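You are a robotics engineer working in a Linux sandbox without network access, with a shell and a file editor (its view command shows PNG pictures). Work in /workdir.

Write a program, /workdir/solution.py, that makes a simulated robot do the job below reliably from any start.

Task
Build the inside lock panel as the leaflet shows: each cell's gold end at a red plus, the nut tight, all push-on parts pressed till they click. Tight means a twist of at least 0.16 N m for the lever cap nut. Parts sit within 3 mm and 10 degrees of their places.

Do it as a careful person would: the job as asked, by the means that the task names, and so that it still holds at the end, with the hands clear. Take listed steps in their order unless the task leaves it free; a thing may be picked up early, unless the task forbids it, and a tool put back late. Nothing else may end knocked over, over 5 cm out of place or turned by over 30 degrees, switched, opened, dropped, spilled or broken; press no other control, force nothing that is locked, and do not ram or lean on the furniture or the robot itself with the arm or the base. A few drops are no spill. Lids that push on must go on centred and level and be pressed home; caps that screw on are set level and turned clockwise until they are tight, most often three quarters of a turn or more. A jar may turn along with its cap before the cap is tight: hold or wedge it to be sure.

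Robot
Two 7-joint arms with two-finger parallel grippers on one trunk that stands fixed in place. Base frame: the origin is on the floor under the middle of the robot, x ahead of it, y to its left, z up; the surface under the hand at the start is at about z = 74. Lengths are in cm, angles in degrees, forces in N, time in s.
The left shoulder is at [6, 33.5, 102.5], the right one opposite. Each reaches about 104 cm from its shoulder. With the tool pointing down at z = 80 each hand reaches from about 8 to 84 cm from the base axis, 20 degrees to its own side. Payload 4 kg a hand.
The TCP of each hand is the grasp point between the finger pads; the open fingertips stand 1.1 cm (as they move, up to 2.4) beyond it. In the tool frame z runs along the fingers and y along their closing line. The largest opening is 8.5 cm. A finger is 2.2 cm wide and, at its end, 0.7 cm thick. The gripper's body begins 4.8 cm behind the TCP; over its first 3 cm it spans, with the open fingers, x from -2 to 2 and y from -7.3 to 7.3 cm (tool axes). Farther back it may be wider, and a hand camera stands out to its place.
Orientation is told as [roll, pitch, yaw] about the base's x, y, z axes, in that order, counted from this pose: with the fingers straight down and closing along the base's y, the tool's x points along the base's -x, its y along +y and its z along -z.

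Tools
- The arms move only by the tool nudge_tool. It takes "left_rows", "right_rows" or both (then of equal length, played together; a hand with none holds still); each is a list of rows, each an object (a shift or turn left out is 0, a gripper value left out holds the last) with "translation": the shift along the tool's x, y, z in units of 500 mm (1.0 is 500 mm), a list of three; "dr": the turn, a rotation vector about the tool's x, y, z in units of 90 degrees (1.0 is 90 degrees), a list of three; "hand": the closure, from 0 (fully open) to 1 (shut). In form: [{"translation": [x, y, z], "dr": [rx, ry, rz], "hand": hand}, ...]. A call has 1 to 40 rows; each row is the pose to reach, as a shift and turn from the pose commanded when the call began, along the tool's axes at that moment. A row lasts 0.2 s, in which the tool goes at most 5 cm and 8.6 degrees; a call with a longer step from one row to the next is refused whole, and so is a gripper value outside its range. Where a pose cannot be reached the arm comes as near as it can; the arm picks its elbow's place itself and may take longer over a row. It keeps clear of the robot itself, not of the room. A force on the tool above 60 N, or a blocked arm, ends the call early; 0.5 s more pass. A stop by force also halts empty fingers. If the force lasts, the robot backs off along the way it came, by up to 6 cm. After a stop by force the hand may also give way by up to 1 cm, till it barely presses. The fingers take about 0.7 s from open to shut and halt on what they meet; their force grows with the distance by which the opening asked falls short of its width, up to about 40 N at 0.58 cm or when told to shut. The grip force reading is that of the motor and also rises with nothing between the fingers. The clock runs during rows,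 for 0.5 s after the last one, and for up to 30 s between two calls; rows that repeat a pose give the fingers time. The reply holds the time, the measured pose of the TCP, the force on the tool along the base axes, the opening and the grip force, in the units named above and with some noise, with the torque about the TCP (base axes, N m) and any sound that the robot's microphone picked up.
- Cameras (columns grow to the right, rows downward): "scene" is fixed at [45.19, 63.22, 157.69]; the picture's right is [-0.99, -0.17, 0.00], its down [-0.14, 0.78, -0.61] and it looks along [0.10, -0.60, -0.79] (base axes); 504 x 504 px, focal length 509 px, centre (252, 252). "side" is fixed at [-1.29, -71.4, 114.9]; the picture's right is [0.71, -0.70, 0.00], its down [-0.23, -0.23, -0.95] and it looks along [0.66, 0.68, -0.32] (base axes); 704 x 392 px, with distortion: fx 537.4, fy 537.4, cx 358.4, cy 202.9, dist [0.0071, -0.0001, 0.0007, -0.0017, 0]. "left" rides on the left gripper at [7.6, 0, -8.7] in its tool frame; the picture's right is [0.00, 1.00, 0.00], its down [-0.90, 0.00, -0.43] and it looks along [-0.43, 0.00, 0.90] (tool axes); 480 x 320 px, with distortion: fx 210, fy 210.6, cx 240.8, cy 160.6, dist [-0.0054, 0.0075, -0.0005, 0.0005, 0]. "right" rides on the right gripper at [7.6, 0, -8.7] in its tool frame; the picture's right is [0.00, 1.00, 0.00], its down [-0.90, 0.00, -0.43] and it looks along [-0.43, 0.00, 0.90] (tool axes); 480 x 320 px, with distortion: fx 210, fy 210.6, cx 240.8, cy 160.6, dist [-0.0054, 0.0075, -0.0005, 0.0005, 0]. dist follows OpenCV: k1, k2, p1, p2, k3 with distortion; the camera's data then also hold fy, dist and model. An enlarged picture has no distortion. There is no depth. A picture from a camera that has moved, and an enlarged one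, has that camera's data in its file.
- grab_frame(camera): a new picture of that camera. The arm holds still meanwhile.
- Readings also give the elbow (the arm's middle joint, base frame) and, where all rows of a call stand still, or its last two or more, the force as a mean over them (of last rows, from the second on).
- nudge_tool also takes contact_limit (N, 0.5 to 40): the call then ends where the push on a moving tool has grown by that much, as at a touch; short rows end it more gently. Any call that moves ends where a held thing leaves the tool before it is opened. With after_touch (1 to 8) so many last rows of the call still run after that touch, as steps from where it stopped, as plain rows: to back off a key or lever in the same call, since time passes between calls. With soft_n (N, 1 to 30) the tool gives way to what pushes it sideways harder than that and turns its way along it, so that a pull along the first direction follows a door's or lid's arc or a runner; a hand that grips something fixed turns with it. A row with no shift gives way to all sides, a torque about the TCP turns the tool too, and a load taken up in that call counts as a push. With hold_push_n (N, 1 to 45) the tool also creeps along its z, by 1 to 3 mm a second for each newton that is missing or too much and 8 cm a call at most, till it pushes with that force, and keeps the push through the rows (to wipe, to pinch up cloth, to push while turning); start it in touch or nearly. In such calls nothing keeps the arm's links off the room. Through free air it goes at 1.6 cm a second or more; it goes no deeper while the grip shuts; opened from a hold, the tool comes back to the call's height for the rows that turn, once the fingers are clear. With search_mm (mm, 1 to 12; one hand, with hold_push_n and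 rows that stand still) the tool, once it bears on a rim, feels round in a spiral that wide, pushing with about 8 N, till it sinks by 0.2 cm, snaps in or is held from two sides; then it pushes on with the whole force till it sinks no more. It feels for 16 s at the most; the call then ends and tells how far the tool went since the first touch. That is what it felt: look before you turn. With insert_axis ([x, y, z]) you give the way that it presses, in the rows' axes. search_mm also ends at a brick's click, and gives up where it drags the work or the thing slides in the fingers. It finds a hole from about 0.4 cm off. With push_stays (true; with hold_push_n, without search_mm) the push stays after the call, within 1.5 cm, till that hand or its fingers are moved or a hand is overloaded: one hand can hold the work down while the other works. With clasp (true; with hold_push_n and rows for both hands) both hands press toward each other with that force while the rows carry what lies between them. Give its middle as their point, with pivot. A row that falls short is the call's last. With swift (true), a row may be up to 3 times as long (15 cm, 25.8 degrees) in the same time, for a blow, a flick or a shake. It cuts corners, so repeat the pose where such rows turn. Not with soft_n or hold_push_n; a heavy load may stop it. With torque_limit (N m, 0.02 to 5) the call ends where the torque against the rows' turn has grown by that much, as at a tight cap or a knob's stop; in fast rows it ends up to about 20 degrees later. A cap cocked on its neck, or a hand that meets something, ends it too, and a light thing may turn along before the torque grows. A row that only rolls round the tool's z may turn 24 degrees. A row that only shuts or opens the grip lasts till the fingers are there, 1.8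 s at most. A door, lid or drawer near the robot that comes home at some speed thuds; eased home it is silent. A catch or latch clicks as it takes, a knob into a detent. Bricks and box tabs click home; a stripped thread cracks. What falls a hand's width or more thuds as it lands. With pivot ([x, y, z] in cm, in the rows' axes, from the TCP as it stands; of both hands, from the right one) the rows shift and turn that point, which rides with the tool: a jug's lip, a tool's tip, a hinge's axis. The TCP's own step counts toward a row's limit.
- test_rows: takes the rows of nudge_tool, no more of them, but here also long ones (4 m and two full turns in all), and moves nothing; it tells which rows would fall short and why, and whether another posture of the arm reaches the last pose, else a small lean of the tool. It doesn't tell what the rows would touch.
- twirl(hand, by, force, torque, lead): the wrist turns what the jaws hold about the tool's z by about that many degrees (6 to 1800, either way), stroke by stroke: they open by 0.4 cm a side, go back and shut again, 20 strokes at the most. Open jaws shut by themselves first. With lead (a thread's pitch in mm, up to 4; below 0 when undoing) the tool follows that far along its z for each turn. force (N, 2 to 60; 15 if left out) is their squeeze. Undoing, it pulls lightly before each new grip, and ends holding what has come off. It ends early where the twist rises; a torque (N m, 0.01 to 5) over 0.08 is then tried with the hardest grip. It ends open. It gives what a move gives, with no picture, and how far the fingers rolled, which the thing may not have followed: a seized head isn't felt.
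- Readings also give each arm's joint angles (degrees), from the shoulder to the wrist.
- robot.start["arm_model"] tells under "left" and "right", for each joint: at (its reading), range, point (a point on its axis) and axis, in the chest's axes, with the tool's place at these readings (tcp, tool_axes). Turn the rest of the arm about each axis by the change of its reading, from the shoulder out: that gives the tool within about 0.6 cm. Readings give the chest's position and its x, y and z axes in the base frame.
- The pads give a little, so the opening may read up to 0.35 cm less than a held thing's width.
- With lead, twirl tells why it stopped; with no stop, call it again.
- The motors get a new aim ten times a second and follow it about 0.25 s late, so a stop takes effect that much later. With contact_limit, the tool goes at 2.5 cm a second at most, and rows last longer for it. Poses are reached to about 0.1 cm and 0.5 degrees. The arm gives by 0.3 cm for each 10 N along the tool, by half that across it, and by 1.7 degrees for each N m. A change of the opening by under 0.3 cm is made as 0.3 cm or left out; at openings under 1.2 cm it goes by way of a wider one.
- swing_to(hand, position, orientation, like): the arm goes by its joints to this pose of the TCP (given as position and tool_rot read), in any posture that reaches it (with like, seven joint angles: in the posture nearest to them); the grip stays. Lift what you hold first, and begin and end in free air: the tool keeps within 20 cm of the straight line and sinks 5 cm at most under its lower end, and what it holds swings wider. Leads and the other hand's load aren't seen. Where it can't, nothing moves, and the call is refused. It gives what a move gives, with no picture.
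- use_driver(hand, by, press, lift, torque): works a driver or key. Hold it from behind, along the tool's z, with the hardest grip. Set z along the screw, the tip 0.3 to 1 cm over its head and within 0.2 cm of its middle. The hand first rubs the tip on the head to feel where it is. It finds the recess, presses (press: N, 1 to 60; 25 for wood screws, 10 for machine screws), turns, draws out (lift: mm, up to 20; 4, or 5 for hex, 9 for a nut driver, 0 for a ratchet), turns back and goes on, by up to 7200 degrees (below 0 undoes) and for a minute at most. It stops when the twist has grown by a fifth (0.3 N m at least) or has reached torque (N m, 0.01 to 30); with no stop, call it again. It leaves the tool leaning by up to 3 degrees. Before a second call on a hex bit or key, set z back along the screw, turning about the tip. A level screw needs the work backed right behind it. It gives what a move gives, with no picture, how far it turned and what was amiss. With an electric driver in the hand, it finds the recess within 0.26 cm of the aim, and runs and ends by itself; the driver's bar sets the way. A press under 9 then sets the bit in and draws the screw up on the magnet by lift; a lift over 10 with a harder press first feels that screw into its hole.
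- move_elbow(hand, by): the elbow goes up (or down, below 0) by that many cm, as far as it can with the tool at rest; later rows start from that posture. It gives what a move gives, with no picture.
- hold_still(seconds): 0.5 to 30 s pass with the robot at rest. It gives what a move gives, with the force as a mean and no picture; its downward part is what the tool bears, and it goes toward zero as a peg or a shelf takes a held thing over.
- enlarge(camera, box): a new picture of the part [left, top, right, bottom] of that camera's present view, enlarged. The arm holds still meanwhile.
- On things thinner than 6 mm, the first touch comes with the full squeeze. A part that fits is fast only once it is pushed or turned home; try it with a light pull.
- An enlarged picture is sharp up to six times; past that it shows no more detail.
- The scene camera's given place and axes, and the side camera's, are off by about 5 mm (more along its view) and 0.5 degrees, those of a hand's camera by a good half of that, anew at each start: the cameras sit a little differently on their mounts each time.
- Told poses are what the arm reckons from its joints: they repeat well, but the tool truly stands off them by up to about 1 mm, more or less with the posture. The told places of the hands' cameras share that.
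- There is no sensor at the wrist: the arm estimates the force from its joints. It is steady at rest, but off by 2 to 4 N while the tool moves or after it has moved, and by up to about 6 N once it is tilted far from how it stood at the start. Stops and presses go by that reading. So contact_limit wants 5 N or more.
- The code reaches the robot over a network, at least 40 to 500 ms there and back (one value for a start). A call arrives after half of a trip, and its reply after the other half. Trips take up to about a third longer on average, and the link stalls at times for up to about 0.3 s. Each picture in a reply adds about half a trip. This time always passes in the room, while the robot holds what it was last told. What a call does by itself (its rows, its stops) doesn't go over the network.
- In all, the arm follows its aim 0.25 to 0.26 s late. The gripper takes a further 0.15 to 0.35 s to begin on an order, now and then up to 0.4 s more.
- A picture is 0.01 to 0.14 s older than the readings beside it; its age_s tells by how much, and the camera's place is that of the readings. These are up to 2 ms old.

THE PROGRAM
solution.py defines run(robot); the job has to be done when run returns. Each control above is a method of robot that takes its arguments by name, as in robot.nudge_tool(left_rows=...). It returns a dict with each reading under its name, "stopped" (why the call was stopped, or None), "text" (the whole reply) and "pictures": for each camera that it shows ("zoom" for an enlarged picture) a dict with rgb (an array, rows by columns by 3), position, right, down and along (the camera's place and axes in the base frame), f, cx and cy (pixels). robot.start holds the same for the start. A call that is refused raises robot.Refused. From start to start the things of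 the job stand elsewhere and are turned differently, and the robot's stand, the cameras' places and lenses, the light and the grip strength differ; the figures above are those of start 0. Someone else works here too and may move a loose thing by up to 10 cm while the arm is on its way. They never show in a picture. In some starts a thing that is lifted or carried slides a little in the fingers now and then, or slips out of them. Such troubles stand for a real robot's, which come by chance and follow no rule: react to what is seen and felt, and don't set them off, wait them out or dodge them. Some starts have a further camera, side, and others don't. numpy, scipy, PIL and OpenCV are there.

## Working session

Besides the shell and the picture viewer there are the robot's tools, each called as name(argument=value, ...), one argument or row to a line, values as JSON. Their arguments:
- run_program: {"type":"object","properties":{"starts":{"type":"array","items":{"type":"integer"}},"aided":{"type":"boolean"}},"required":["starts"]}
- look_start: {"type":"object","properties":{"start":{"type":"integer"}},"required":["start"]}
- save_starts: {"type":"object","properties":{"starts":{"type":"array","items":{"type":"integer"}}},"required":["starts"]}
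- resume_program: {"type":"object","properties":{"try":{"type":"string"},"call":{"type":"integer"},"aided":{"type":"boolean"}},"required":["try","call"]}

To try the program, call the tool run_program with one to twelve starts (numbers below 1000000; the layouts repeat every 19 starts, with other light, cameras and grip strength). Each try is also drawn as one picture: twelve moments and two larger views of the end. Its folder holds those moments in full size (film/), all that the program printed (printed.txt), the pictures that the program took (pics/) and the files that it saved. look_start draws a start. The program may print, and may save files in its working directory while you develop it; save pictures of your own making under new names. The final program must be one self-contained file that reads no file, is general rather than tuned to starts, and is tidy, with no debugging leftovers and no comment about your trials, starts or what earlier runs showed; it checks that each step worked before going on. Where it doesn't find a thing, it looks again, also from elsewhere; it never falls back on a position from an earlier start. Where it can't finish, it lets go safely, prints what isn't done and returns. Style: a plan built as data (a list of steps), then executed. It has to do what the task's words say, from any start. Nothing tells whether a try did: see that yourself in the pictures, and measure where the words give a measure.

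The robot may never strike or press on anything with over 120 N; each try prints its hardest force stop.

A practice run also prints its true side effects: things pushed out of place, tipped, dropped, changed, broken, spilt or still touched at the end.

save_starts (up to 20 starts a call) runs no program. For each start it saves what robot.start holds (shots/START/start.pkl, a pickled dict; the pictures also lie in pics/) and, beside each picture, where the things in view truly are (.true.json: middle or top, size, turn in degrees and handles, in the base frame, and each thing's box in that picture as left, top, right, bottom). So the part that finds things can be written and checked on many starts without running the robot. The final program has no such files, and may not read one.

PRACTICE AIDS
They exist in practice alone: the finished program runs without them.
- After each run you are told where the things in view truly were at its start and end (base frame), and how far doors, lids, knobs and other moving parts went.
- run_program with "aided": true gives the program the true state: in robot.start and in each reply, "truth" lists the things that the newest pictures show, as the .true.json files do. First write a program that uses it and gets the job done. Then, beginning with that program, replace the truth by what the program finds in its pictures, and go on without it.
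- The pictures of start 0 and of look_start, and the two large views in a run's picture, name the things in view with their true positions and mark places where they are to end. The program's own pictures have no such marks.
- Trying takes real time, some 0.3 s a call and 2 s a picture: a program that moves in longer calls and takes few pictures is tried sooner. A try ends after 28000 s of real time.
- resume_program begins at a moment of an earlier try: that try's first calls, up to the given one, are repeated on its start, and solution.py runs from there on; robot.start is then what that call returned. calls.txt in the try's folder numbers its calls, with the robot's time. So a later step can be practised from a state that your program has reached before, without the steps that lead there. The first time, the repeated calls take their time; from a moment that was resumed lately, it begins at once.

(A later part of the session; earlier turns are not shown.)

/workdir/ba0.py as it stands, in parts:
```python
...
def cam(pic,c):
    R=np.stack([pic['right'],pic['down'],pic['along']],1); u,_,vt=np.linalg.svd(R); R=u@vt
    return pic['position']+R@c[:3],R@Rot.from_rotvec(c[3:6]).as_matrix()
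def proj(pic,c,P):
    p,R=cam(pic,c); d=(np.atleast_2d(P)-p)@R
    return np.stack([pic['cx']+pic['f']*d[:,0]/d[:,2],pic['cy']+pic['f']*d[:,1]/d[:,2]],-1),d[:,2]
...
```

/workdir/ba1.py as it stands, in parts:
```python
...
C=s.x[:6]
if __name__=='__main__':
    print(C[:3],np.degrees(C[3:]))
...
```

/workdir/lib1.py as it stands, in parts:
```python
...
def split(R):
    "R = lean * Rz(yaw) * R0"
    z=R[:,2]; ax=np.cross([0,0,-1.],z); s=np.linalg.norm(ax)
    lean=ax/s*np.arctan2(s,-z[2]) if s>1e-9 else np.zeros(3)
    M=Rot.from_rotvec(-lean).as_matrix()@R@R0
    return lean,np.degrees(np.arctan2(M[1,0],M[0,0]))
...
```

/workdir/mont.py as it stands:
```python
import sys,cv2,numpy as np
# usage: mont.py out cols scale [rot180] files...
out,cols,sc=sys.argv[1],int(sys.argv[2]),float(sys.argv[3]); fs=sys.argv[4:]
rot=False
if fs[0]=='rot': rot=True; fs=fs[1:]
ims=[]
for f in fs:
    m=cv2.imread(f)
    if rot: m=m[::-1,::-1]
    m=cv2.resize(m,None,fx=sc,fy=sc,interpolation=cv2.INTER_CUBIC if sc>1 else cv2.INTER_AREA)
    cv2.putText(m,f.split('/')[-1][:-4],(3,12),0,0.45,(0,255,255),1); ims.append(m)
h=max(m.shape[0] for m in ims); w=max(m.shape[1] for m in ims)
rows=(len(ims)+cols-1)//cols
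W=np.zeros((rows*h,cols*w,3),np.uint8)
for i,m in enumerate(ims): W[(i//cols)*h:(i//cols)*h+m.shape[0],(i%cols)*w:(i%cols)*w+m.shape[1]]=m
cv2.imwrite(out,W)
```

run_program(
  starts=[0],
  aided=true,
)

```text
start 0: the program ran to its end; ended at 171 s after 101 calls; force stops 0; side effects: none; picture: runs/004_start0/film.png
truly, at the start (base frame, cm): large trim ring middle [56.0, -0.9, 74.4], turned 81.0 degrees; medium trim ring middle [49.5, 18.9, 74.4], turned 29.0 degrees; small trim ring middle [74.5, 3.6, 74.4], turned -90.0 degrees; paddle lever middle [72.3, 30.4, 75.2], turned 141.0 degrees; battery cell middle [53.7, -15.4, 74.7], turned -114.0 degrees; battery cell middle [45.1, -24.8, 74.7], turned 12.0 degrees; battery cell middle [45.8, -33.1, 74.7], turned -165.0 degrees; battery cell middle [61.5, -31.8, 74.7], turned 9.0 degrees; lever cap nut middle [52.3, 11.9, 74.7], turned 144.0 degrees; turn piece middle [58.3, 24.2, 75.0], turned -163.0 degrees; privacy button middle [61.2, 37.1, 74.8], turned 13.0 degrees; lamp lens middle [60.5, -23.4, 74.6], turned 117.0 degrees; radio module middle [77.2, -15.5, 74.5], turned 127.0 degrees; cell bay cover middle [68.0, -33.7, 74.6], turned 93.0 degrees; cell rest middle [52.5, -32.0, 74.5], turned -90.0 degrees; inside panel shell middle [64.0, 0.0, 78.1], turned -90.0 degrees
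truly, at the end (base frame, cm): large trim ring middle [56.0, -0.9, 74.4], turned 81.0 degrees; medium trim ring middle [49.5, 18.9, 74.4], turned 29.0 degrees; small trim ring middle [74.5, 3.6, 74.4], turned -90.0 degrees; paddle lever middle [72.3, 30.4, 75.2], turned 141.0 degrees; battery cell middle [53.7, -15.4, 74.7], turned -114.0 degrees; battery cell middle [45.1, -24.8, 74.7], turned 12.0 degrees; battery cell middle [45.8, -33.1, 74.7], turned -165.0 degrees; battery cell middle [61.5, -31.8, 74.7], turned 9.0 degrees; lever cap nut middle [52.3, 11.9, 74.7], turned 144.0 degrees; turn piece middle [58.3, 24.2, 75.0], turned -163.0 degrees; privacy button middle [61.2, 37.1, 74.8], turned 13.0 degrees; lamp lens middle [60.5, -23.4, 74.6], turned 117.0 degrees; radio module middle [77.2, -15.5, 74.5], turned 127.0 degrees; cell bay cover middle [68.0, -33.7, 74.6], turned 93.0 degrees; inside panel shell middle [64.0, 0.0, 78.1], turned -90.0 degrees; cell rest middle [52.5, -32.0, 74.5], turned -90.0 degrees
y [0.0, 30.0, 0.0] degrees about the base axes)', 'right hand would fall short': 'row 1, 2 (row 1: joint 6, 7 at its end (1 is at the shoulder); short by 0.1 cm and 64.0 degrees; no clear posture reaches the last pose from here; it does with the tool turned by [0.0, 30.0, 0.0] degrees about the base axes)', 'truth': [{'name': 'large trim ring', 'centre': [56.0, -0.9, 74.4], 'size': [4.7, 4.7, 0.8], 'yaw': 81.0, 'tilt': 0, 'foot_top_z': [74.0, 74.8]}, {'name': 'medium trim ring', 'centre': [49.5, 18.9, 74.4], 'size': [3.7, 3.7, 0.8], 'yaw': 29.0, 'tilt': 0, 'foot_top_z': [74.0, 74.8]}, {'name': 'small trim ring', 'centre': [74.5, 3.6, 74.4], 'size': [3.0, 3.0, 0.8], 'yaw': -90.0, 'tilt': 0, 'foot_top_z': [74.0, 74.8]}, {'name': 'paddle lever', 'centre':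 [72.3, 30.4, 75.2], 'size': [3.2, 11.9, 2.4], 'yaw': 141.0, 'tilt': 0, 'foot_top_z': [74.0, 76.4]}, {'name': 'battery cell', 'centre': [53.7, -15.4, 74.7], 'size': [1.4, 5.0, 1.4], 'yaw': -114.0, 'tilt': 0, 'foot_top_z': [74.0, 75.4]}, {'name': 'battery cell', 'centre': [45.1, -24.8, 74.7], 'size': [1.4, 5.0, 1.4], 'yaw': 12.0, 'tilt': 0, 'foot_top_z': [74.0, 75.4]}, {'name': 'battery cell', 'centre': [45.8, -33.1, 74.7], 'size': [1.4, 5.0, 1.4], 'yaw': -165.0, 'tilt': 0, 'foot_top_z': [74.0, 75.4]}, {'name': 'battery cell', 'centre': [61.5, -31.8, 74.7], 'size': [1.4, 5.0, 1.4], 'yaw': 9.0, 'tilt': 0, 'foot_top_z': [74.0, 75.4]}, {'name': 'lever cap nut', 'centre': [52.3, 11.9, 74.7], 'size': [2.6, 2.6, 1.4], 'yaw': 144.0, 'tilt': 0, 'foot_top_z': [74.0, 75.4]}, {'name': 'turn piece', 'centre': [58.3, 24.2, 75.0], 'size': [2.8, 2.8, 2.1], 'yaw': -163.0, 'tilt': 0, 'foot_top_z': [74.0, 76.1]}, {'name': 'privacy button', 'centre': [61.2, 37.1, 74.8], 'size': [2.3, 2.3, 1.6], 'yaw': 13.0, 'tilt': 0, 'foot_top_z': [74.0, 75.6]}, {'name': 'lamp lens', 'centre': [60.5, -23.4, 74.6], 'size': [1.4, 1.4, 1.3], 'yaw': 117.0, 'tilt': 0, 'foot_top_z': [74.0, 75.3]}, {'name': 'radio module', 'centre': [77.2, -15.5, 74.5], 'size': [1.0, 3.4, 2.8], 'yaw': 127.0, 'tilt': 90, 'foot_top_z': [74.0, 75.0]}, {'name': 'cell bay cover', 'centre': [68.0, -33.7, 74.6], 'size': [12.8, 5.8, 1.3], 'yaw': 93.0, 'tilt': 0, 'foot_top_z': [74.0, 75.3]}, {'name': 'inside panel shell', 'centre': [64.0, 0.0, 78.1], 'size': [33.5, 7.0, 6.6], 'yaw': -90.0, 'tilt': 0, 'foot_top_z': [74.8, 81.4]}, {'name': 'cell rest', 'centre': [52.5, -32.0, 74.5], 'size': [19.0, 7.0, 1.0], 'yaw': -90.0, 'tilt': 0, 'foot_top_z': [74.0, 75.0]}], 'pictures': {}}
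```

```bash
cd /workdir; R=runs/004_start0; cut -c1-700 $R/printed.txt; python3 mont.py view/m.png 4 1 $R/{turn,button,lever,nut,med,cell,lens,cover,module,rest}_{top,side}.png;  python3 mont.py view/m2.png 3 1.3 $R/grip*.png $R/own*.png
```

```text
turn_top [58.33 31.83 86.73] [ 0.2 -0.1 90.1] [-1.8, 39.0, -4.9, 85.1, 3.8, 56.3, 85.7]
turn_side [54.2  17.15 83.19] [ -0.1 -44.9  59.9] [52.7, 49.6, 15.9, 94.0, 40.1, 54.9, 50.3]
button_top [61.09 44.78 86.6 ] [-0.1  0.  90. ] [-15.3, 43.7, -5.6, 76.0, 4.4, 60.4, 99.1]
button_side [57.3  30.08 82.93] [ -0.1 -45.   60.2] [44.8, 47.5, 25.2, 104.7, 46.5, 38.2, 53.2]
lever_top [72.24 38.   92.02] [-0.2 -0.1 89.8] [-5.4, 56.5, -3.3, 38.7, 2.8, 84.7, 93.5]
lever_side [66.07 19.47 85.43] [ -0.1 -44.8  60.3] [41.5, 55.0, 16.1, 74.2, 37.3, 59.8, 66.3]
nut_top [52.3  19.49 86.62] [ 0.  -0.4 89.9] [14.5, 34.5, -2.9, 94.2, 2.6, 51.4, 71.6]
nut_side [48.29  4.93 82.89] [ -0.1 -44.8  60. ] [62.4, 54.5, 11.5, 80.9, 33.1, 69.5, 47.3]
med_top [49.43 26.58 86.65] [-0.1  0.1 90. ] [6.6, 29.8, -2.3, 103.2, 1.4, 46.9, 80.5]
med_side [45.28 11.52 82.76] [  0.4 -45.   59.7] [63.3, 48.8, 13.5, 97.0, 35.8, 60.5, 42.4]
cell_top [ 47.22 -19.29  87.37] [ 4.000e-01 -1.000e-01 -1.501e+02] [14.3, 28.9, -6.0, 103.4, 4.5, 47.9, 7.4]
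cell_side [47.41 -9.   83.35] [  0.1 -44.7 -45.1] [52.8, 46.1, -5.5, 101.2, 57.0, 61.3, 36.2]
lens_top [ 53.88 -27.31  86.4 ] [-1.000e-01  0.000e+00 -1.502e+02] [1.6, 34.9, -7.7, 94.3, 5.5, 51.2, 18.5]
lens_side [ 54.84 -17.76  82.67] [  0.5 -44.7 -45. ] [42.9, 45.1, 0.7, 105.8, 65.9, 49.7, 38.9]
cover_top [ 61.33 -37.51  91.44] [   0.     0.  -150.2] [-8.3, 39.7, -6.4, 74.1, 4.5, 66.5, 31.4]
cover_side [ 59.14 -24.8   84.83] [ -0.3 -45.2 -45. ] [34.1, 42.3, 3.0, 106.5, 69.9, 45.2, 44.9]
module_top [ 70.6  -19.29  86.82] [ 1.0e-01  0.0e+00 -1.5e+02] [9.4, 57.9, -7.5, 45.8, 6.6, 76.7, 15.1]
module_side [71.25 -9.5  82.82] [ -0.2 -45.1 -44.8] [37.5, 62.0, -1.0, 61.9, 53.4, 62.7, 68.4]
rest_top [ 45.91 -35.74  94.74] [-1.000e-01 -1.000e-01 -1.499e+02] [-5.2, 18.6, -1.5, 103.3, 0.6, 58.2, 33.7]
rest_side [ 41.25 -20.89  86.22] [  0.5 -44.8 -45.3] [47.0, 33.8, -9.5, 126.4, 66.3, 55.7, 22.7]
grip 8.5 96.3 [57.95, -48.08, 82.14] [0.2, -0.3, -90.0] F [1.4, 0.0, 1.0] w 8.51 0.2 None ["right joints allow a turn about the tool's z of: [330.0, -110.0]"]
above 97.5 [58.06, -48.0, 77.5] [0.0, -0.2, -90.0] F [1.6, -0.6, 2.1] w 8.51 0.1 None ["right joints allow a turn about the tool's z of: [330.0, -110.0]"]
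STOP stopped in row 20 (right hand): the force on the tool changed by as much as was asked; the commanded pose now lies on the row's line, as far along as the tool got
touch 102.3 [57.94, -47.99, 75.08] [-0.1, 0.3, -90.0] F [1.6, -0.7, 3.8] w 8.51 0.0 stopped in row 20 (right hand): the force on the tool changed by as much as was asked; the commanded pose now lies on the row's line, as far along as the tool got ["right joints allow a turn about the tool's z of: [330.0, -110.0]", "stopped in row 20 (right hand): the force on the tool changed by as much as was asked; the commanded pose now lies on the row's line, as far along as the tool got"]
still 103.4 [57.98, -48.01, 75.08] [-0.1, 0.3, -90.0] F [2.6, -1.0, 2.9] w 8.51 0.0 None []
up 104.4 [58.04, -47.96, 79.01] [-0.1, -0.2, -90.0] F [3.3, -1.3, 2.3] w 8.51 0.0 None ["right joints allow a turn about the tool's z of: [330.0, -110.0]"]
grip 6 106.0 [58.03, -47.96, 78.98] [-0.2, -0.2, -90.0] F [3.1, -1.2, 2.0] w 6.0 0.1 None ["right joints allow a turn about the tool's z of: [330.0, -110.0]"]
above 107.1 [57.98, -48.01, 77.49] [0.3, -0.1, -90.0] F [1.9, -0.8, 1.6] w 6.05 0.1 None ["right joints allow a turn about the tool's z of: [330.0, -110.0]"]
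STOP stopped in row 14 (right hand): the force on the tool changed by as much as was asked; the commanded pose now lies on the row's line, as far along as the tool got
touch 110.6 [58.02, -48.01, 75.87] [0.1, 0.0, -90.0] F [2.4, -0.2, 2.3] w 6.05 0.0 stopped in row 14 (right hand): the force on the tool changed by as much as was asked; the commanded pose now lies on the row's line, as far along as the tool got ["right joints allow a turn about the tool's z of: [330.0, -110.0]", "stopped in row 14 (right hand): the force on the tool changed by as much as was asked; the commanded pose now lies on the row's line, as far along as the tool got"]
still 111.7 [58.02, -48.01, 75.87] [0.1, 0.0, -90.0] F [2.2, -0.4, 2.6] w 6.05 0.1 None []
up 112.8 [57.99, -47.98, 79.03] [0.1, 0.2, -90.0] F [4.0, 1.2, -0.1] w 6.05 0.0 None ["right joints allow a turn about the tool's z of: [330.0, -110.0]"]
grip 4.5 114.3 [57.99, -47.98, 79.02] [0.0, 0.2, -90.0] F [4.1, 1.4, 0.1] w 4.53 0.0 None ["right joints allow a turn about the tool's z of: [330.0, -110.0]"]
above 115.3 [58.01, -48.03, 77.42] [0.0, 0.2, -90.0] F [3.8, -0.8, 1.8] w 4.53 0.0 None ["right joints allow a turn about the tool's z of: [330.0, -110.0]"]
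STOP stopped in row 12 (right hand): the force on the tool changed by as much as was asked; the commanded pose now lies on the row's line, as far along as the tool got
touch 118.4 [57.99, -48.02, 76.16] [0.0, -0.2, -90.0] F [2.7, -0.4, 2.8] w 4.53 0.1 stopped in row 12 (right hand): the force on the tool changed by as much as was asked; the commanded pose now lies on the row's line, as far along as the tool got ["right joints allow a turn about the tool's z of: [330.0, -110.0]", "stopped in row 12 (right hand): the force on the tool changed by as much as was asked; the commanded pose now lies on the row's line, as far along as the tool got"]
still 119.5 [57.99, -48.02, 76.17] [0.1, -0.3, -90.0] F [2.5, -0.1, 2.5] w 4.53 0.3 None []
up 120.5 [57.97, -48.05, 79.03] [0.0, 0.2, -90.0] F [1.2, -0.7, 2.3] w 4.53 0.1 None ["right joints allow a turn about the tool's z of: [330.0, -110.0]"]
grip 3 121.9 [58.0, -48.05, 78.99] [0.0, 0.2, -90.0] F [1.5, -0.4, 2.0] w 3.04 0.0 None ["right joints allow a turn about the tool's z of: [330.0, -110.0]"]
above 122.9 [57.96, -47.98, 77.44] [-0.1, -0.2, -90.0] F [1.4, -0.4, 1.3] w 3.04 0.0 None ["right joints allow a turn about the tool's z of: [330.0, -110.0]"]
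STOP stopped in row 10 (right hand): the force on the tool changed by as much as was asked; the commanded pose now lies on the row's line, as far along as the tool got
touch 125.5 [58.0, -47.93, 76.35] [-0.1, -0.2, -90.0] F [2.8, -0.2, 4.0] w 2.99 0.1 stopped in row 10 (right hand): the force on the tool changed by as much as was asked; the commanded pose now lies on the row's line, as far along as the tool got ["right joints allow a turn about the tool's z of: [330.0, -110.0]", "stopped in row 10 (right hand): the force on the tool changed by as much as was asked; the commanded pose now lies on the row's line, as far along as the tool got"]
still 126.7 [58.01, -47.93, 76.35] [-0.1, -0.2, -90.0] F [3.0, 0.0, 3.6] w 3.04 0.1 None []
up 127.7 [57.98, -48.07, 78.99] [-0.2, 0.3, -90.0] F [2.3, 0.9, 1.6] w 3.04 0.0 None ["right joints allow a turn about the tool's z of: [330.0, -110.0]"]
grip 1.5 129.3 [57.98, -48.05, 79.0] [-0.2, 0.3, -90.0] F [2.3, 1.1, 1.5] w 1.52 0.0 None ["right joints allow a turn about the tool's z of: [330.0, -110.0]"]
above 130.3 [58.03, -47.97, 77.44] [0.0, -0.2, -90.0] F [2.2, 0.9, 1.7] w 1.52 0.1 None ["right joints allow a turn about the tool's z of: [330.0, -110.0]"]
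STOP stopped in row 11 (right hand): the force on the tool changed by as much as was asked; the commanded pose now lies on the row's line, as far along as the tool got
touch 133.1 [58.05, -48.0, 76.4] [0.0, -0.2, -90.0] F [1.7, -0.2, 3.9] w 1.52 0.0 stopped in row 11 (right hand): the force on the tool changed by as much as was asked; the commanded pose now lies on the row's line, as far along as the tool got ["right joints allow a turn about the tool's z of: [330.0, -110.0]", "stopped in row 11 (right hand): the force on the tool changed by as much as was asked; the commanded pose now lies on the row's line, as far along as the tool got"]
still 134.2 [58.07, -48.0, 76.41] [0.0, -0.2, -90.0] F [2.2, -0.1, 3.2] w 1.52 0.0 None []
up 135.3 [57.94, -48.01, 79.06] [0.4, 0.4, -90.0] F [3.4, 0.7, 0.4] w 1.52 0.0 None ["right joints allow a turn about the tool's z of: [330.0, -110.0]"]
grip 0 136.7 [57.94, -48.01, 79.04] [0.3, 0.4, -90.0] F [3.4, 0.7, 0.3] w 0.0 30.3 None ["right joints allow a turn about the tool's z of: [330.0, -110.0]"]
above 137.7 [58.01, -48.01, 77.43] [-0.1, -0.2, -90.0] F [3.9, -0.3, 1.5] w 0.0 30.3 None ["right joints allow a turn about the tool's z of: [330.0, -110.0]"]
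STOP stopped in row 10 (right hand): the force on the tool changed by as much as was asked; the commanded pose now lies on the row's line, as far along as the tool got
touch 140.4 [57.99, -48.02, 76.39] [-0.1, -0.2, -90.0] F [1.6, -0.6, 3.6] w 0.0 30.2 stopped in row 10 (right hand): the force on the tool changed by as much as was asked; the commanded pose now lies on the row's line, as far along as the tool got ["right joints allow a turn about the tool's z of: [330.0, -110.0]", "stopped in row 10 (right hand): the force on the tool changed by as much as was asked; the commanded pose now lies on the row's line, as far along as the tool got"]
still 141.5 [58.0, -48.01, 76.39] [-0.1, -0.2, -90.0] F [1.8, -0.6, 3.2] w 0.0 29.5 None []
up 142.5 [58.03, -48.0, 79.03] [0.1, 0.3, -90.0] F [3.3, 0.6, 2.1] w 0.0 29.8 None ["right joints allow a turn about the tool's z of: [330.0, -110.0]"]
grip_a8.5 [ 45.    23.98 104.  ] [ -0.1 -60.1 -90. ] [-5.1, 28.5, 27.9, 104.5, -58.0, 97.3, -36.5]
grip_a4 [ 45.    23.98 104.01] [  0.  -60.1 -90.2] [-5.1, 28.5, 27.9, 104.5, -58.0, 97.3, -36.4]
grip_a1.4 [ 45.    23.98 104.01] [  0.  -60.1 -90.2] [-5.1, 28.5, 27.9, 104.5, -58.0, 97.3, -36.4]
grip_b [ 45.    23.98 104.01] [  0.  -60.1 -90.2] [-5.1, 28.5, 27.9, 104.5, -58.0, 97.3, -36.4]
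grip_c1.4 [ 45.    23.98 104.01] [  0.  -60.1 -90.2] [-5.1, 28.5, 27.9, 104.5, -58.0, 97.3, -36.4]
grip_c4 [ 45.    23.98 104.01] [  0.  -60.1 -90.2] [-5.1, 28.5, 27.9, 104.5, -58.0, 97.3, -36.4]
grip_c8.5 [ 45.    23.98 104.01] [  0.  -60.1 -90.2] [-5.1, 28.5, 27.9, 104.5, -58.0, 97.3, -36.4]
{'stopped': None, 'text': 'right hand would fall short: row 1, 2 (row 1: joint 6, 7 at its end (1 is at the shoulder); short by 0.1 cm and 64.0 degrees; no clear posture reaches the last pose from here; it does with the tool turned by [0.0, 30.0, 0.0] degrees about the base axes)', 'right hand would fall short': 'row 1, 2 (row 1: joint 6, 7 at its end (1 is at the shoulder); short by 0.1 cm and 64.0 degrees; no clear posture reaches the last pose from here; it does with the tool turned by [0.0, 30.0, 0.0] degrees about the base axes)', 'truth': [{'name': 'large trim ring', 'centre': [56.0, -0.9, 74.4], 'size': [4.7, 4.7, 0.8], 'yaw': 81.0, 'tilt': 0, 'foot_top_z': [74.0, 74.8]}, {'name': 'me
```

View /workdir/view/m.png

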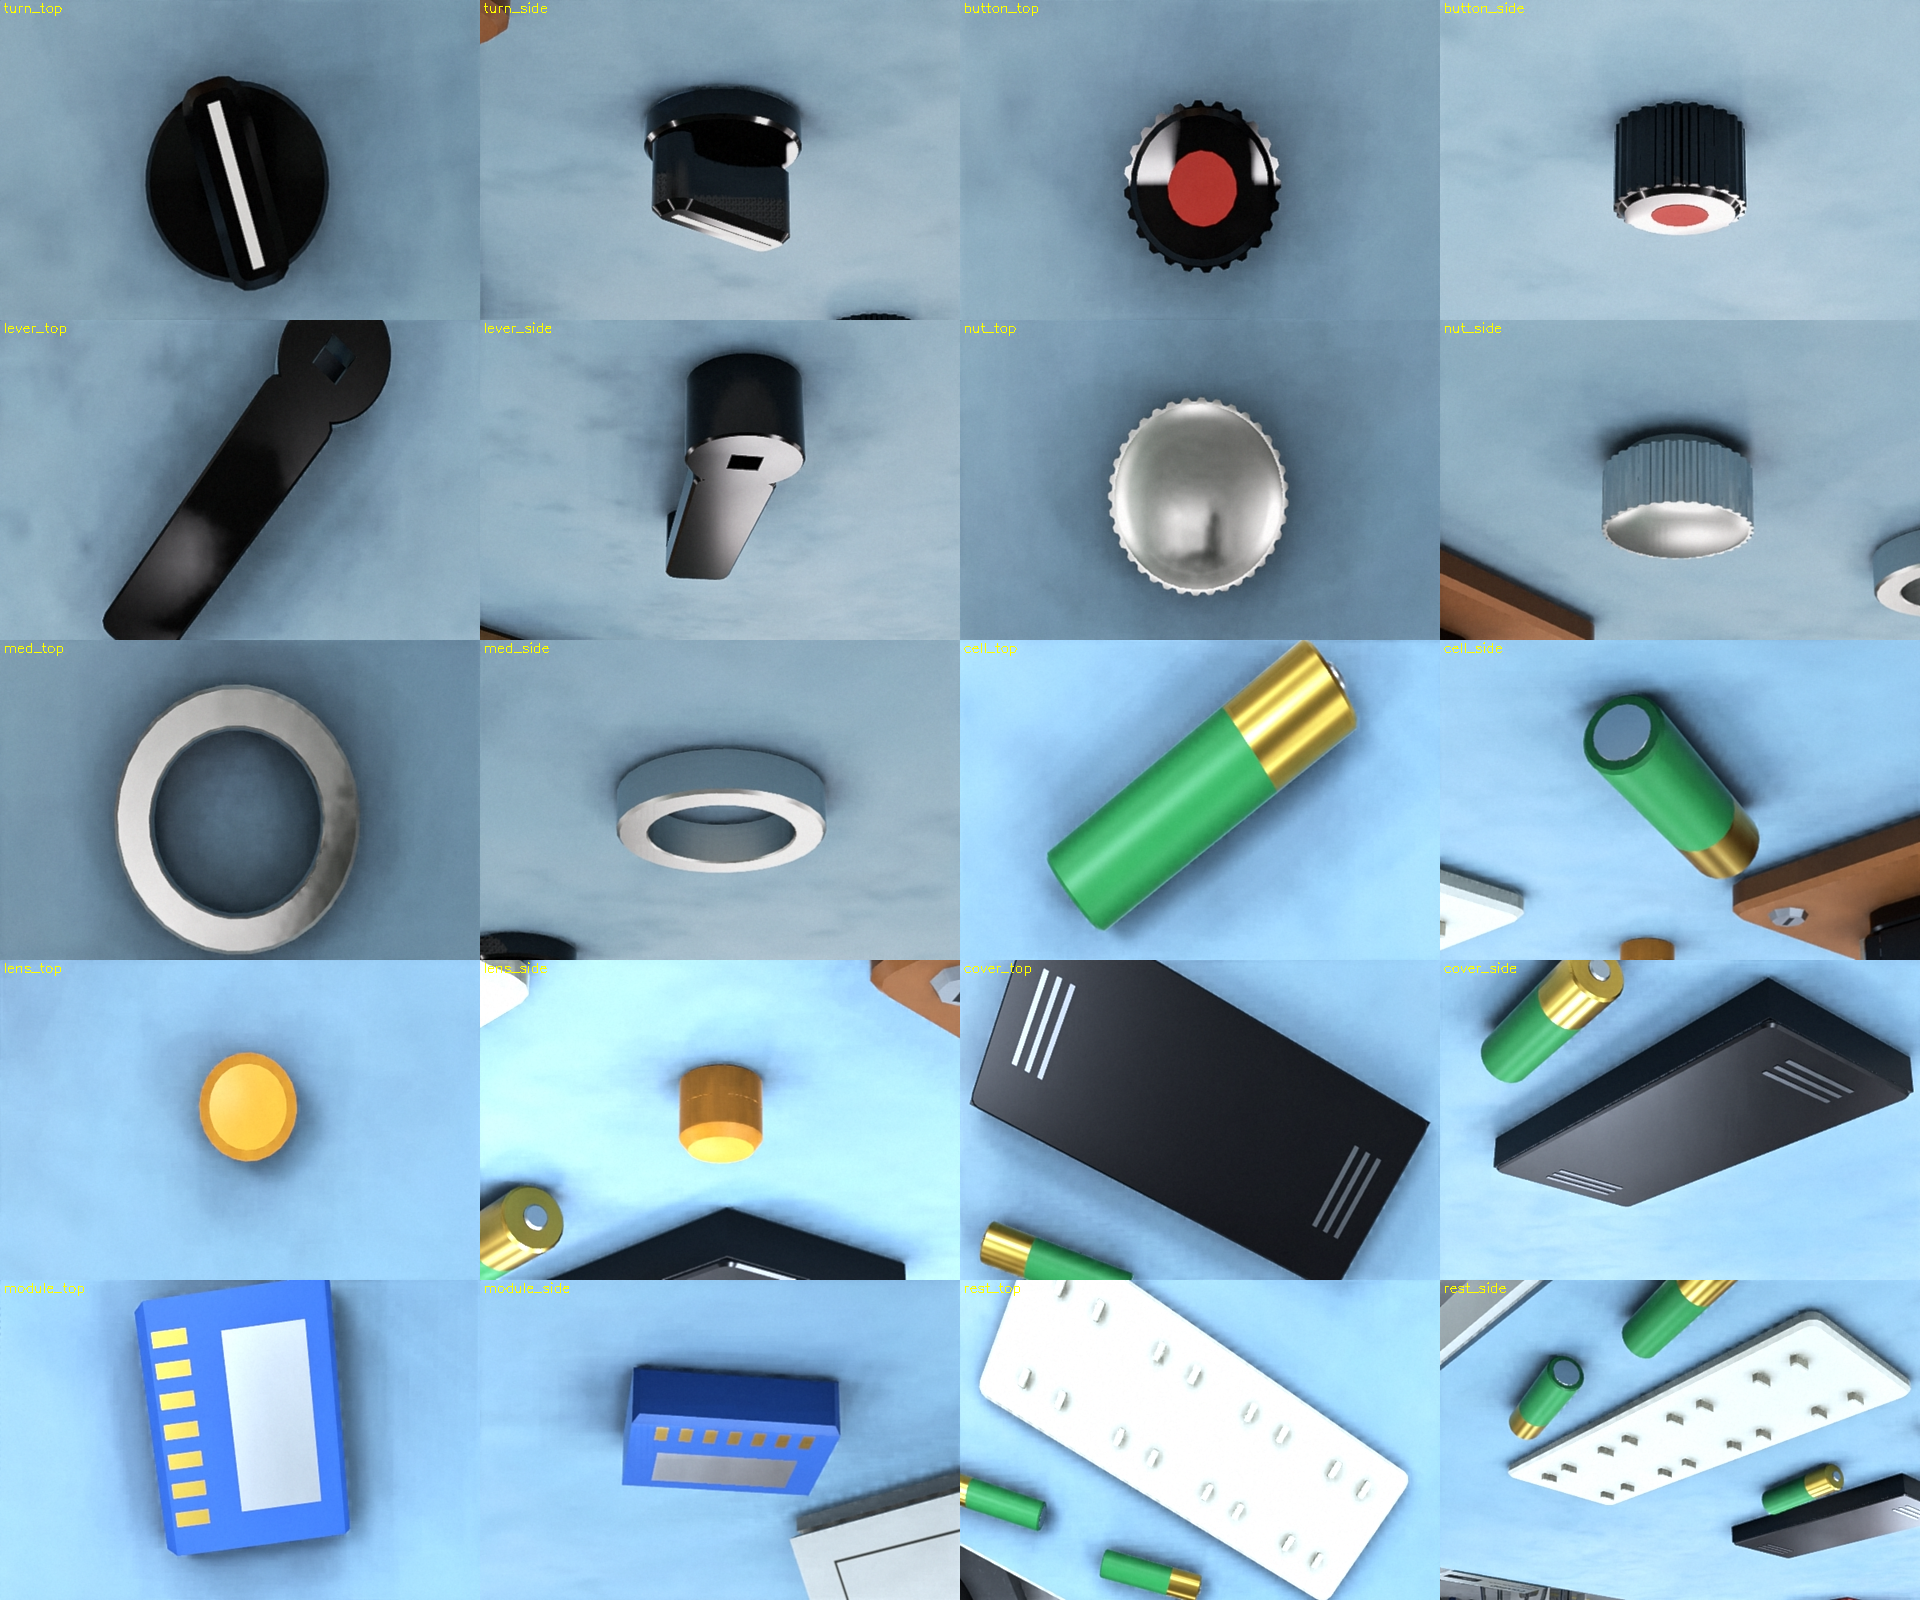

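View /workdir/view/m2.png

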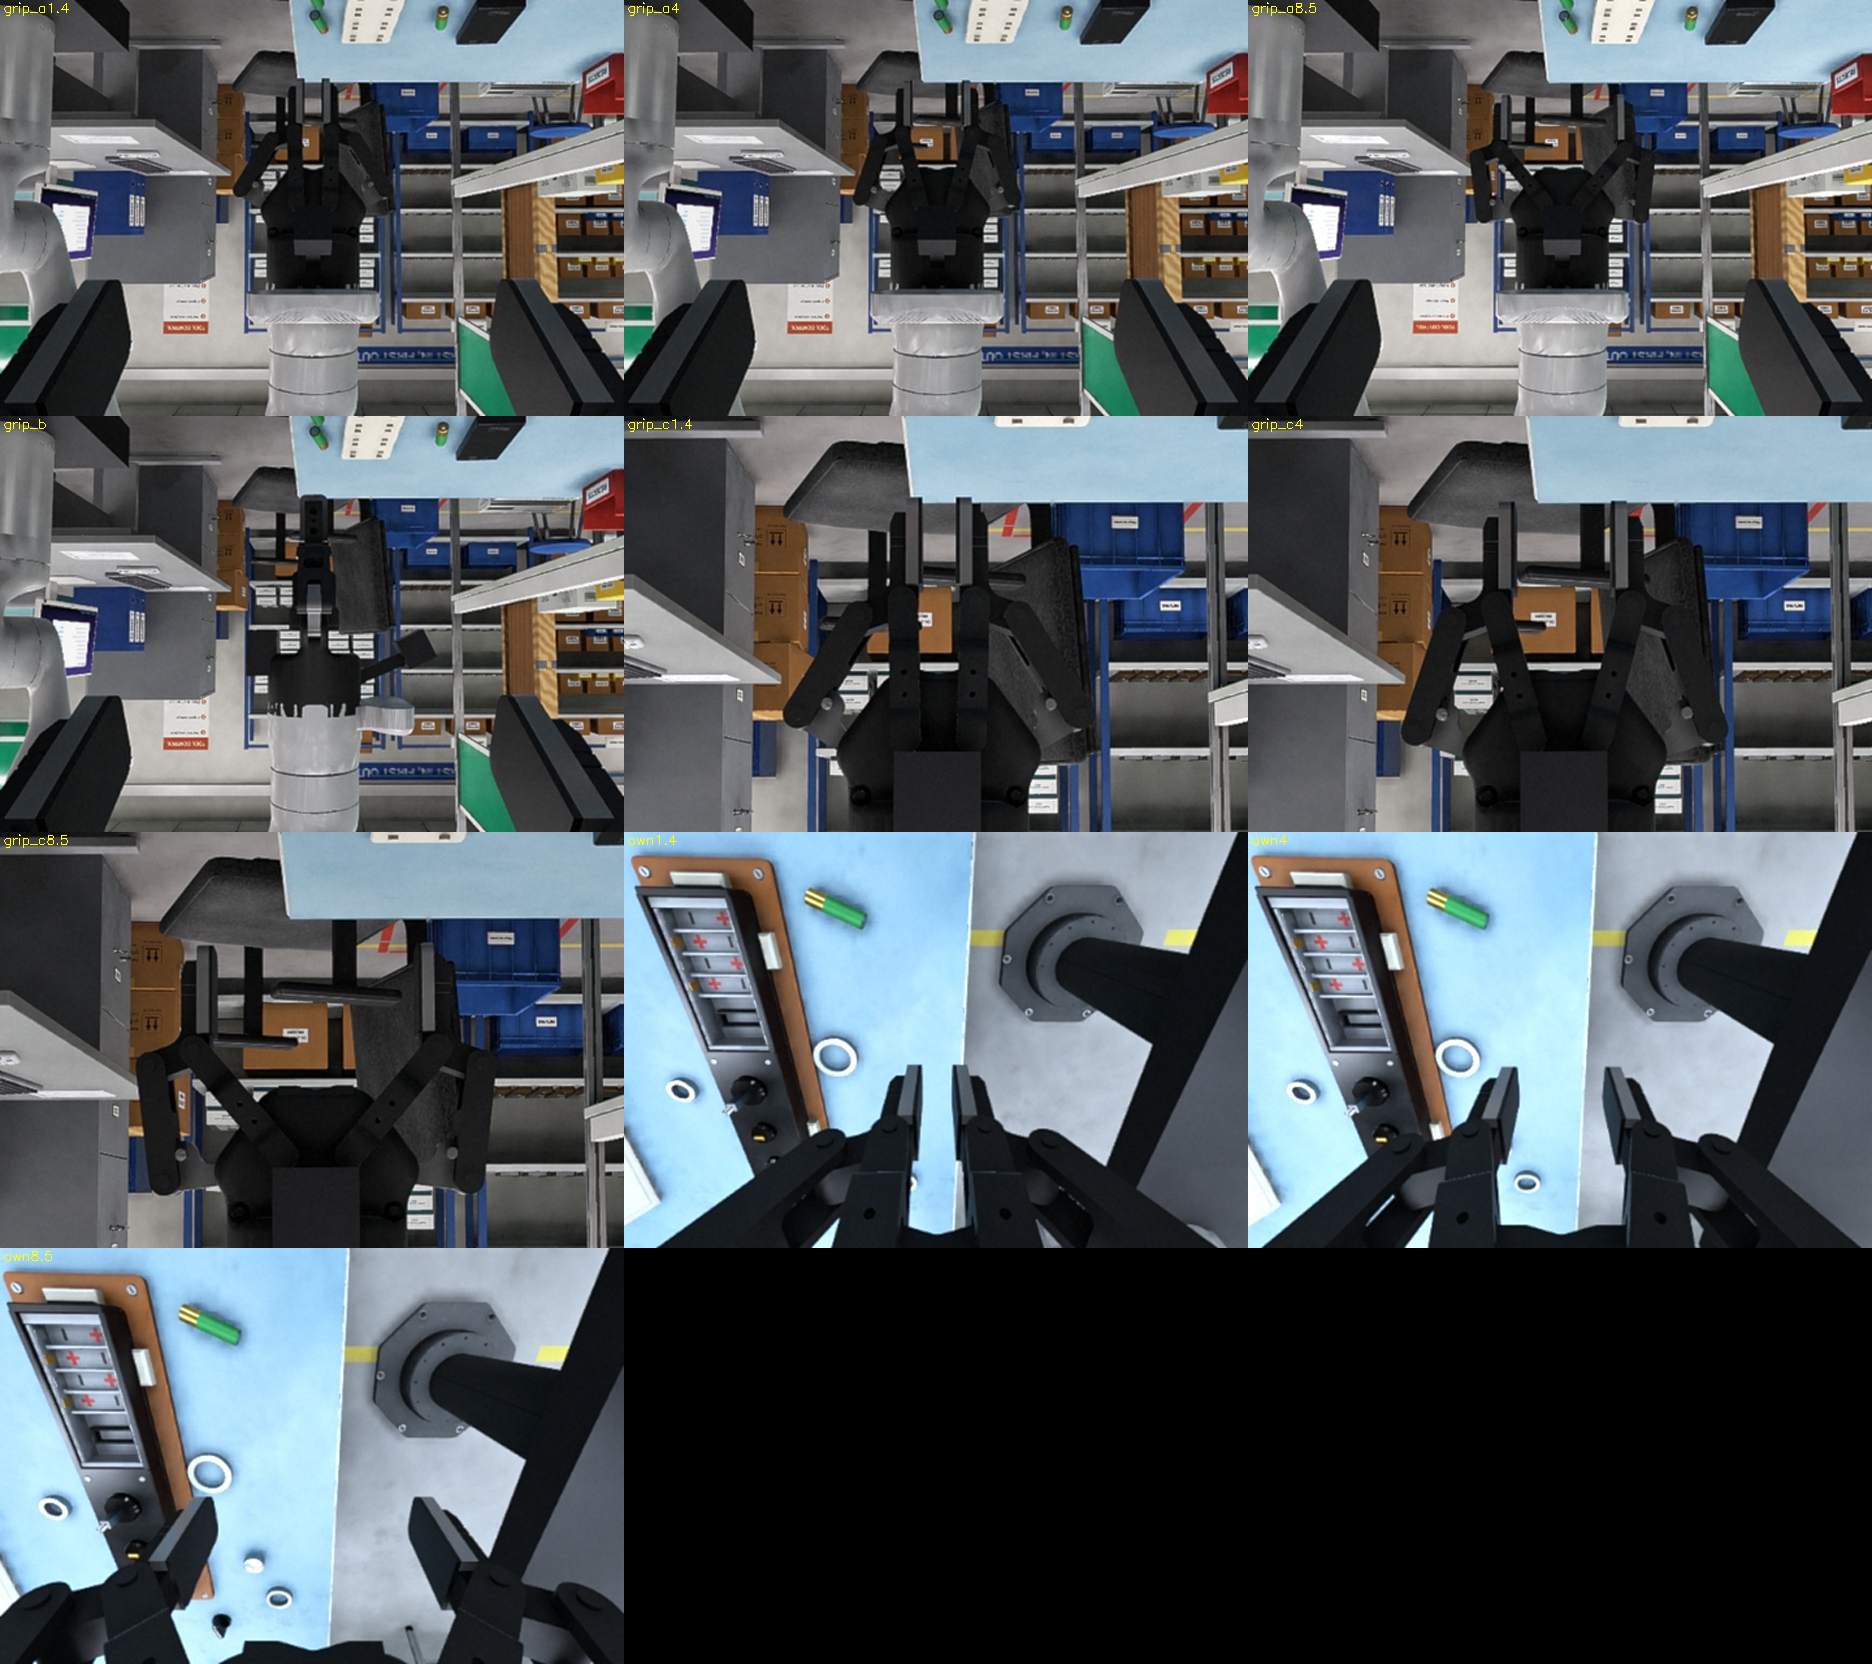

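```bash
cd /workdir; cat > dims.py <<'E'
from ba1 import *
P={os.path.basename(f)[:-4]:pickle.load(open(f,'rb')) for f in glob.glob('runs/004_start0/*.pkl')}
def cc(k): return C if k.split('_')[0] in('cell','lens','cover','module','rest') else np.zeros(6)
def ortho(k,z,c,half,yaw=0,px=100):
    n=int(2*half*px); g=(np.arange(n)+.5)/px-half
    X,Y=np.meshgrid(g,-g); a=np.radians(yaw)
    W=np.stack([c[0]+X*np.cos(a)-Y*np.sin(a),c[1]+X*np.sin(a)+Y*np.cos(a),np.full_like(X,z)],-1).reshape(-1,3)
    uv,_=proj(P[k],cc(k),W); uv=uv.reshape(n,n,2).astype(np.float32)
    im=cv2.remap(P[k]['rgb'],uv[...,0],uv[...,1],cv2.INTER_CUBIC)[:,:,::-1].copy()
    im=(255*(im/255)**0.75).astype(np.uint8)
    for v in np.arange(-int(half),int(half)+.1,1):
        q=int((v+half)*px); im[q,::4]=(0,255,255); im[::4,q]=(0,255,255)
    cv2.putText(im,f'{k} z{z}',(3,14),0,.5,(0,0,255),1)
    return im
def side(k,c,az,half,px=100):
    "vertical plane through c, facing the camera"
    p,R=cam(P[k],cc(k)); d=np.r_[c[:2],0]-np.r_[p[:2],0]; d/=np.linalg.norm(d); e=np.array([d[1],-d[0],0]); c=np.r_[c[:2],0]+az*d
    n=int(2*half*px); g=(np.arange(n)+.5)/px-half; X,Y=np.meshgrid(g,-g)
    W=(c+X[...,None]*e+(Y[...,None]+75)*np.array([0,0,1.])).reshape(-1,3)
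    uv,_=proj(P[k],cc(k),W); uv=uv.reshape(n,n,2).astype(np.float32)
    im=cv2.remap(P[k]['rgb'],uv[...,0],uv[...,1],cv2.INTER_CUBIC)[:,:,::-1].copy()
    im=(255*(im/255)**0.6).astype(np.uint8)
    for v in np.arange(-int(half),int(half)+.1,1):
        q=int((v+half)*px); im[q,::4]=(0,255,255); im[::4,q]=(0,255,255)
    cv2.putText(im,f'{k}',(3,14),0,.5,(0,0,255),1)
    return im
if __name__=='__main__':
    a=[ortho('turn_top',76.1,(58.3,24.2),2.5,-163),ortho('button_top',75.6,(61.2,37.1),2.5),ortho('nut_top',75.3,(52.3,11.9),2.5),ortho('med_top',74.8,(49.5,18.9),2.5)]
    b=[ortho('lens_top',75.1,(60.5,-23.4),2.5),ortho('module_top',75,(77.2,-15.5),2.5,127),ortho('cell_top',74.7,(53.7,-15.4),2.5*1.2,-114,100/1.2),side('turn_side',(58.3,24.2),-1.4,2.5)]
    c=[ortho('lever_top',76.4,(72.3,30.4),6.25,141,40),ortho('cover_top',75.3,(68,-33.7),6.25*1.25,93,32),side('nut_side',(52.3,11.9),-1.3,2.5),side('button_side',(61.2,37.1),-1.15,2.5)]
    cv2.imwrite('view/m.png',np.vstack([np.hstack([cv2.resize(i,(500,500)) for i in r]) for r in (a,b,c)]))
E
python3 dims.py
```

```text
Traceback (most recent call last):
  File "/workdir/dims.py", line 29, in <module>
    b=[ortho('lens_top',75.1,(60.5,-23.4),2.5),ortho('module_top',75,(77.2,-15.5),2.5,127),ortho('cell_top',74.7,(53.7,-15.4),2.5*1.2,-114,100/1.2),side('turn_side',(58.3,24.2),-1.4,2.5)]
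                                                                                           ~~~~~^^^^^^^^^^^^^^^^^^^^^^^^^^^^^^^^^^^^^^^^^^^^^^^^^^^
  File "/workdir/dims.py", line 12, in ortho
    q=int((v+half)*px); im[q,::4]=(0,255,255); im[::4,q]=(0,255,255)
                        ~~^^^^^^^
IndexError: index 500 is out of bounds for axis 0 with size 500
```

View /workdir/view/m.png

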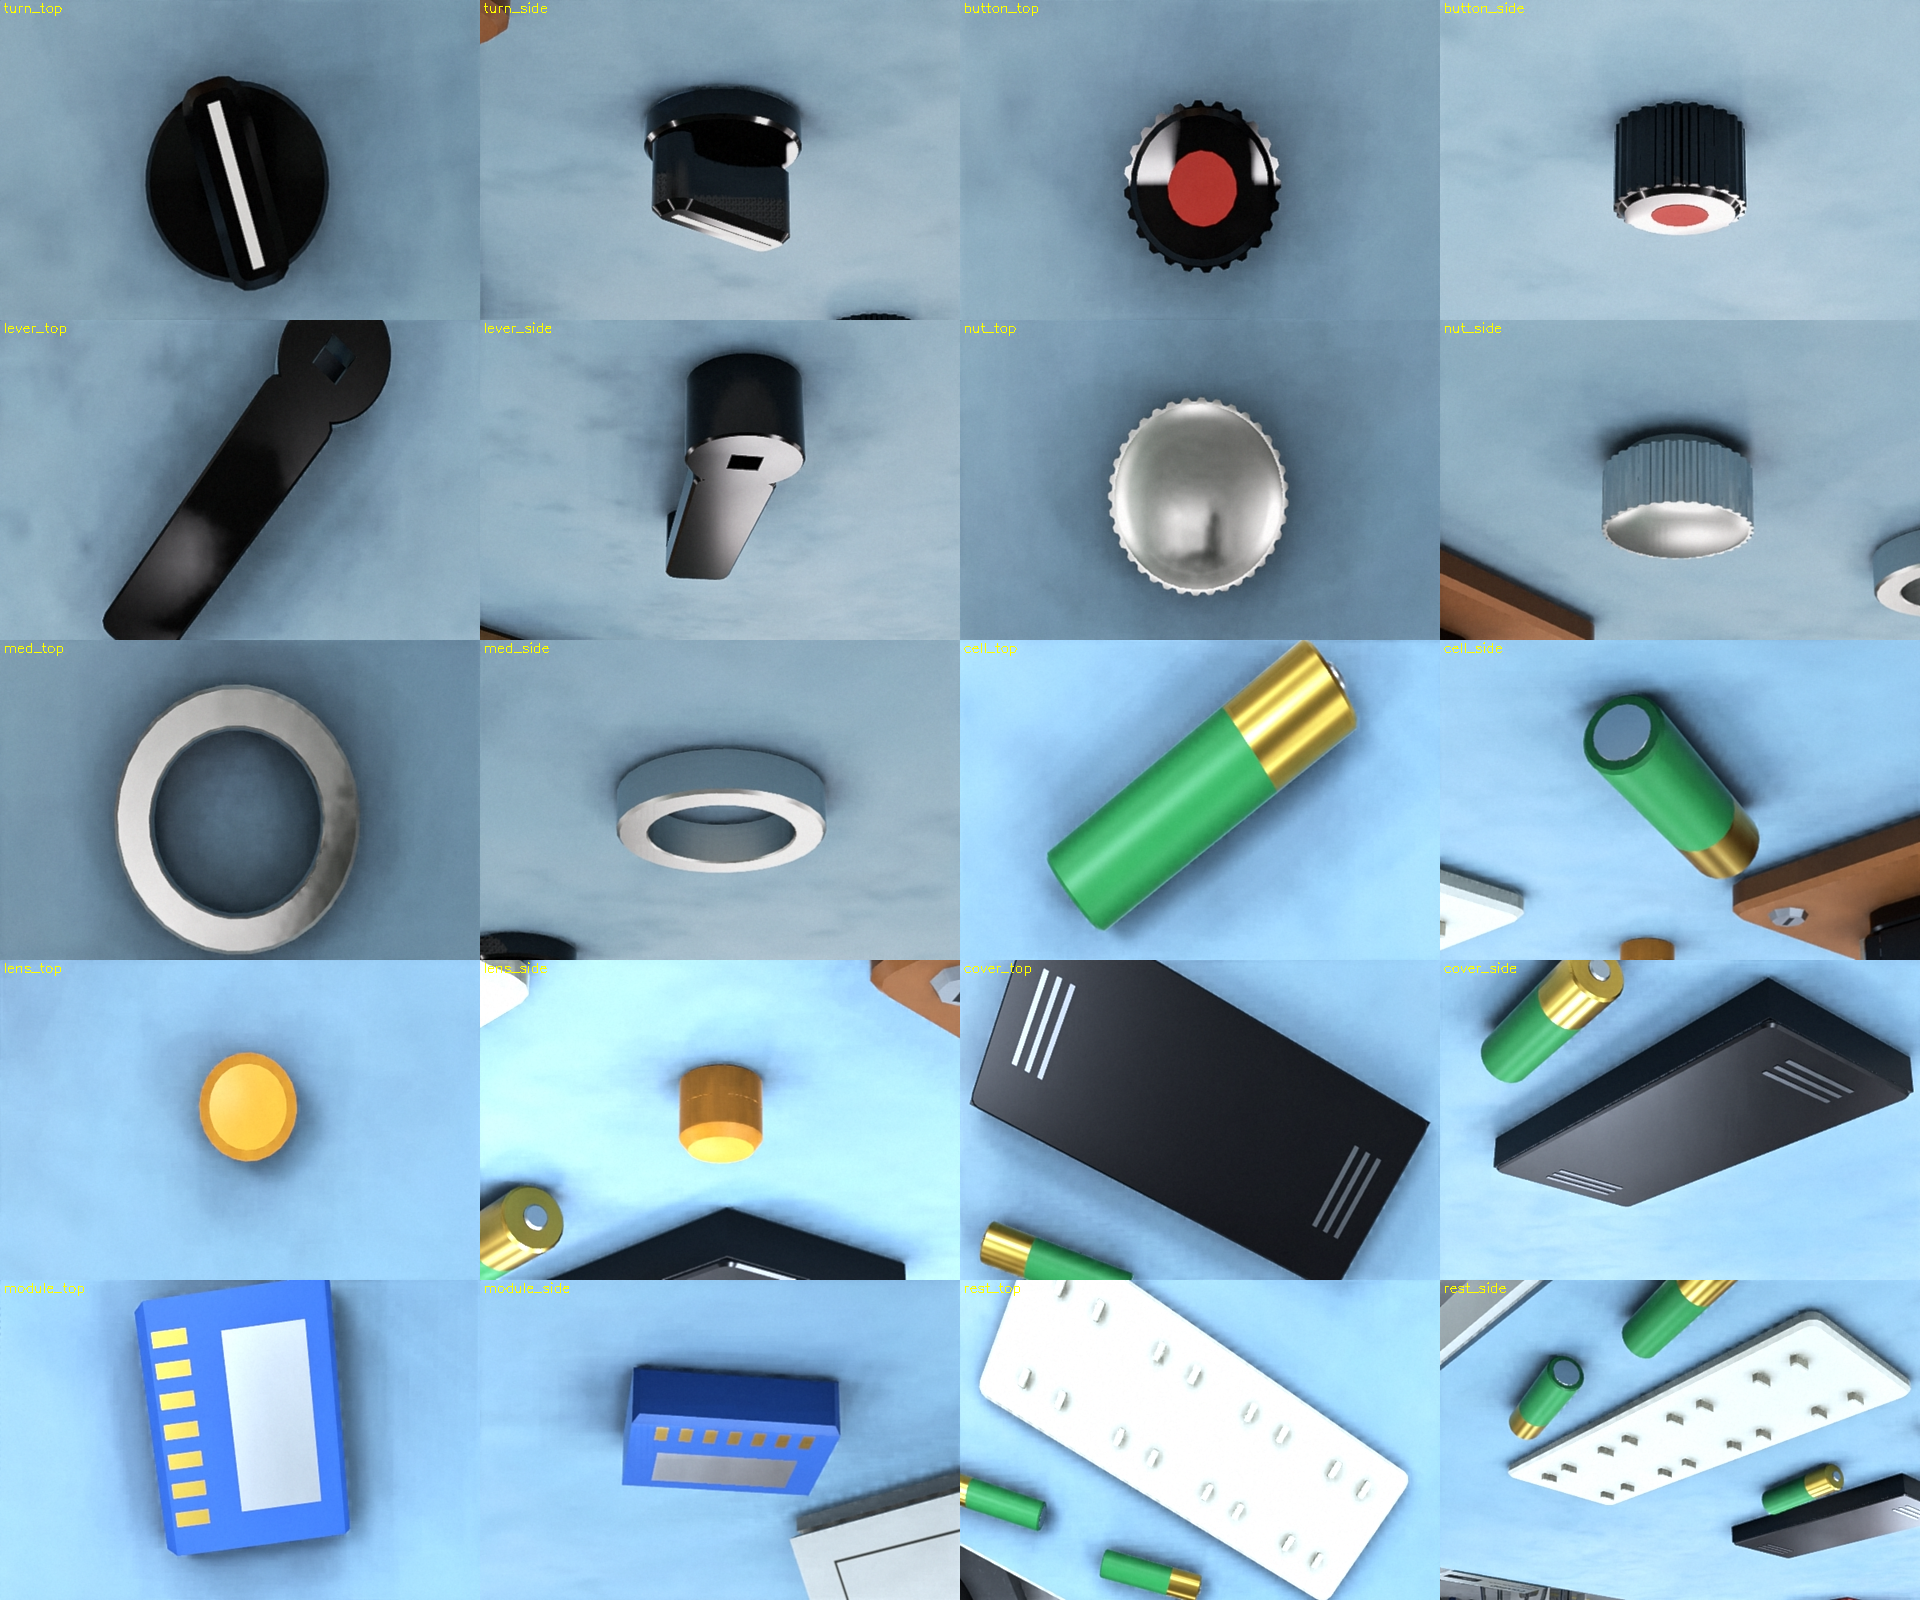

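```bash
cd /workdir; sed -i 's/q=int((v+half)\*px); im/q=min(n-1,int((v+half)*px)); im/' dims.py; python3 dims.py
```

```text
(no output)
```

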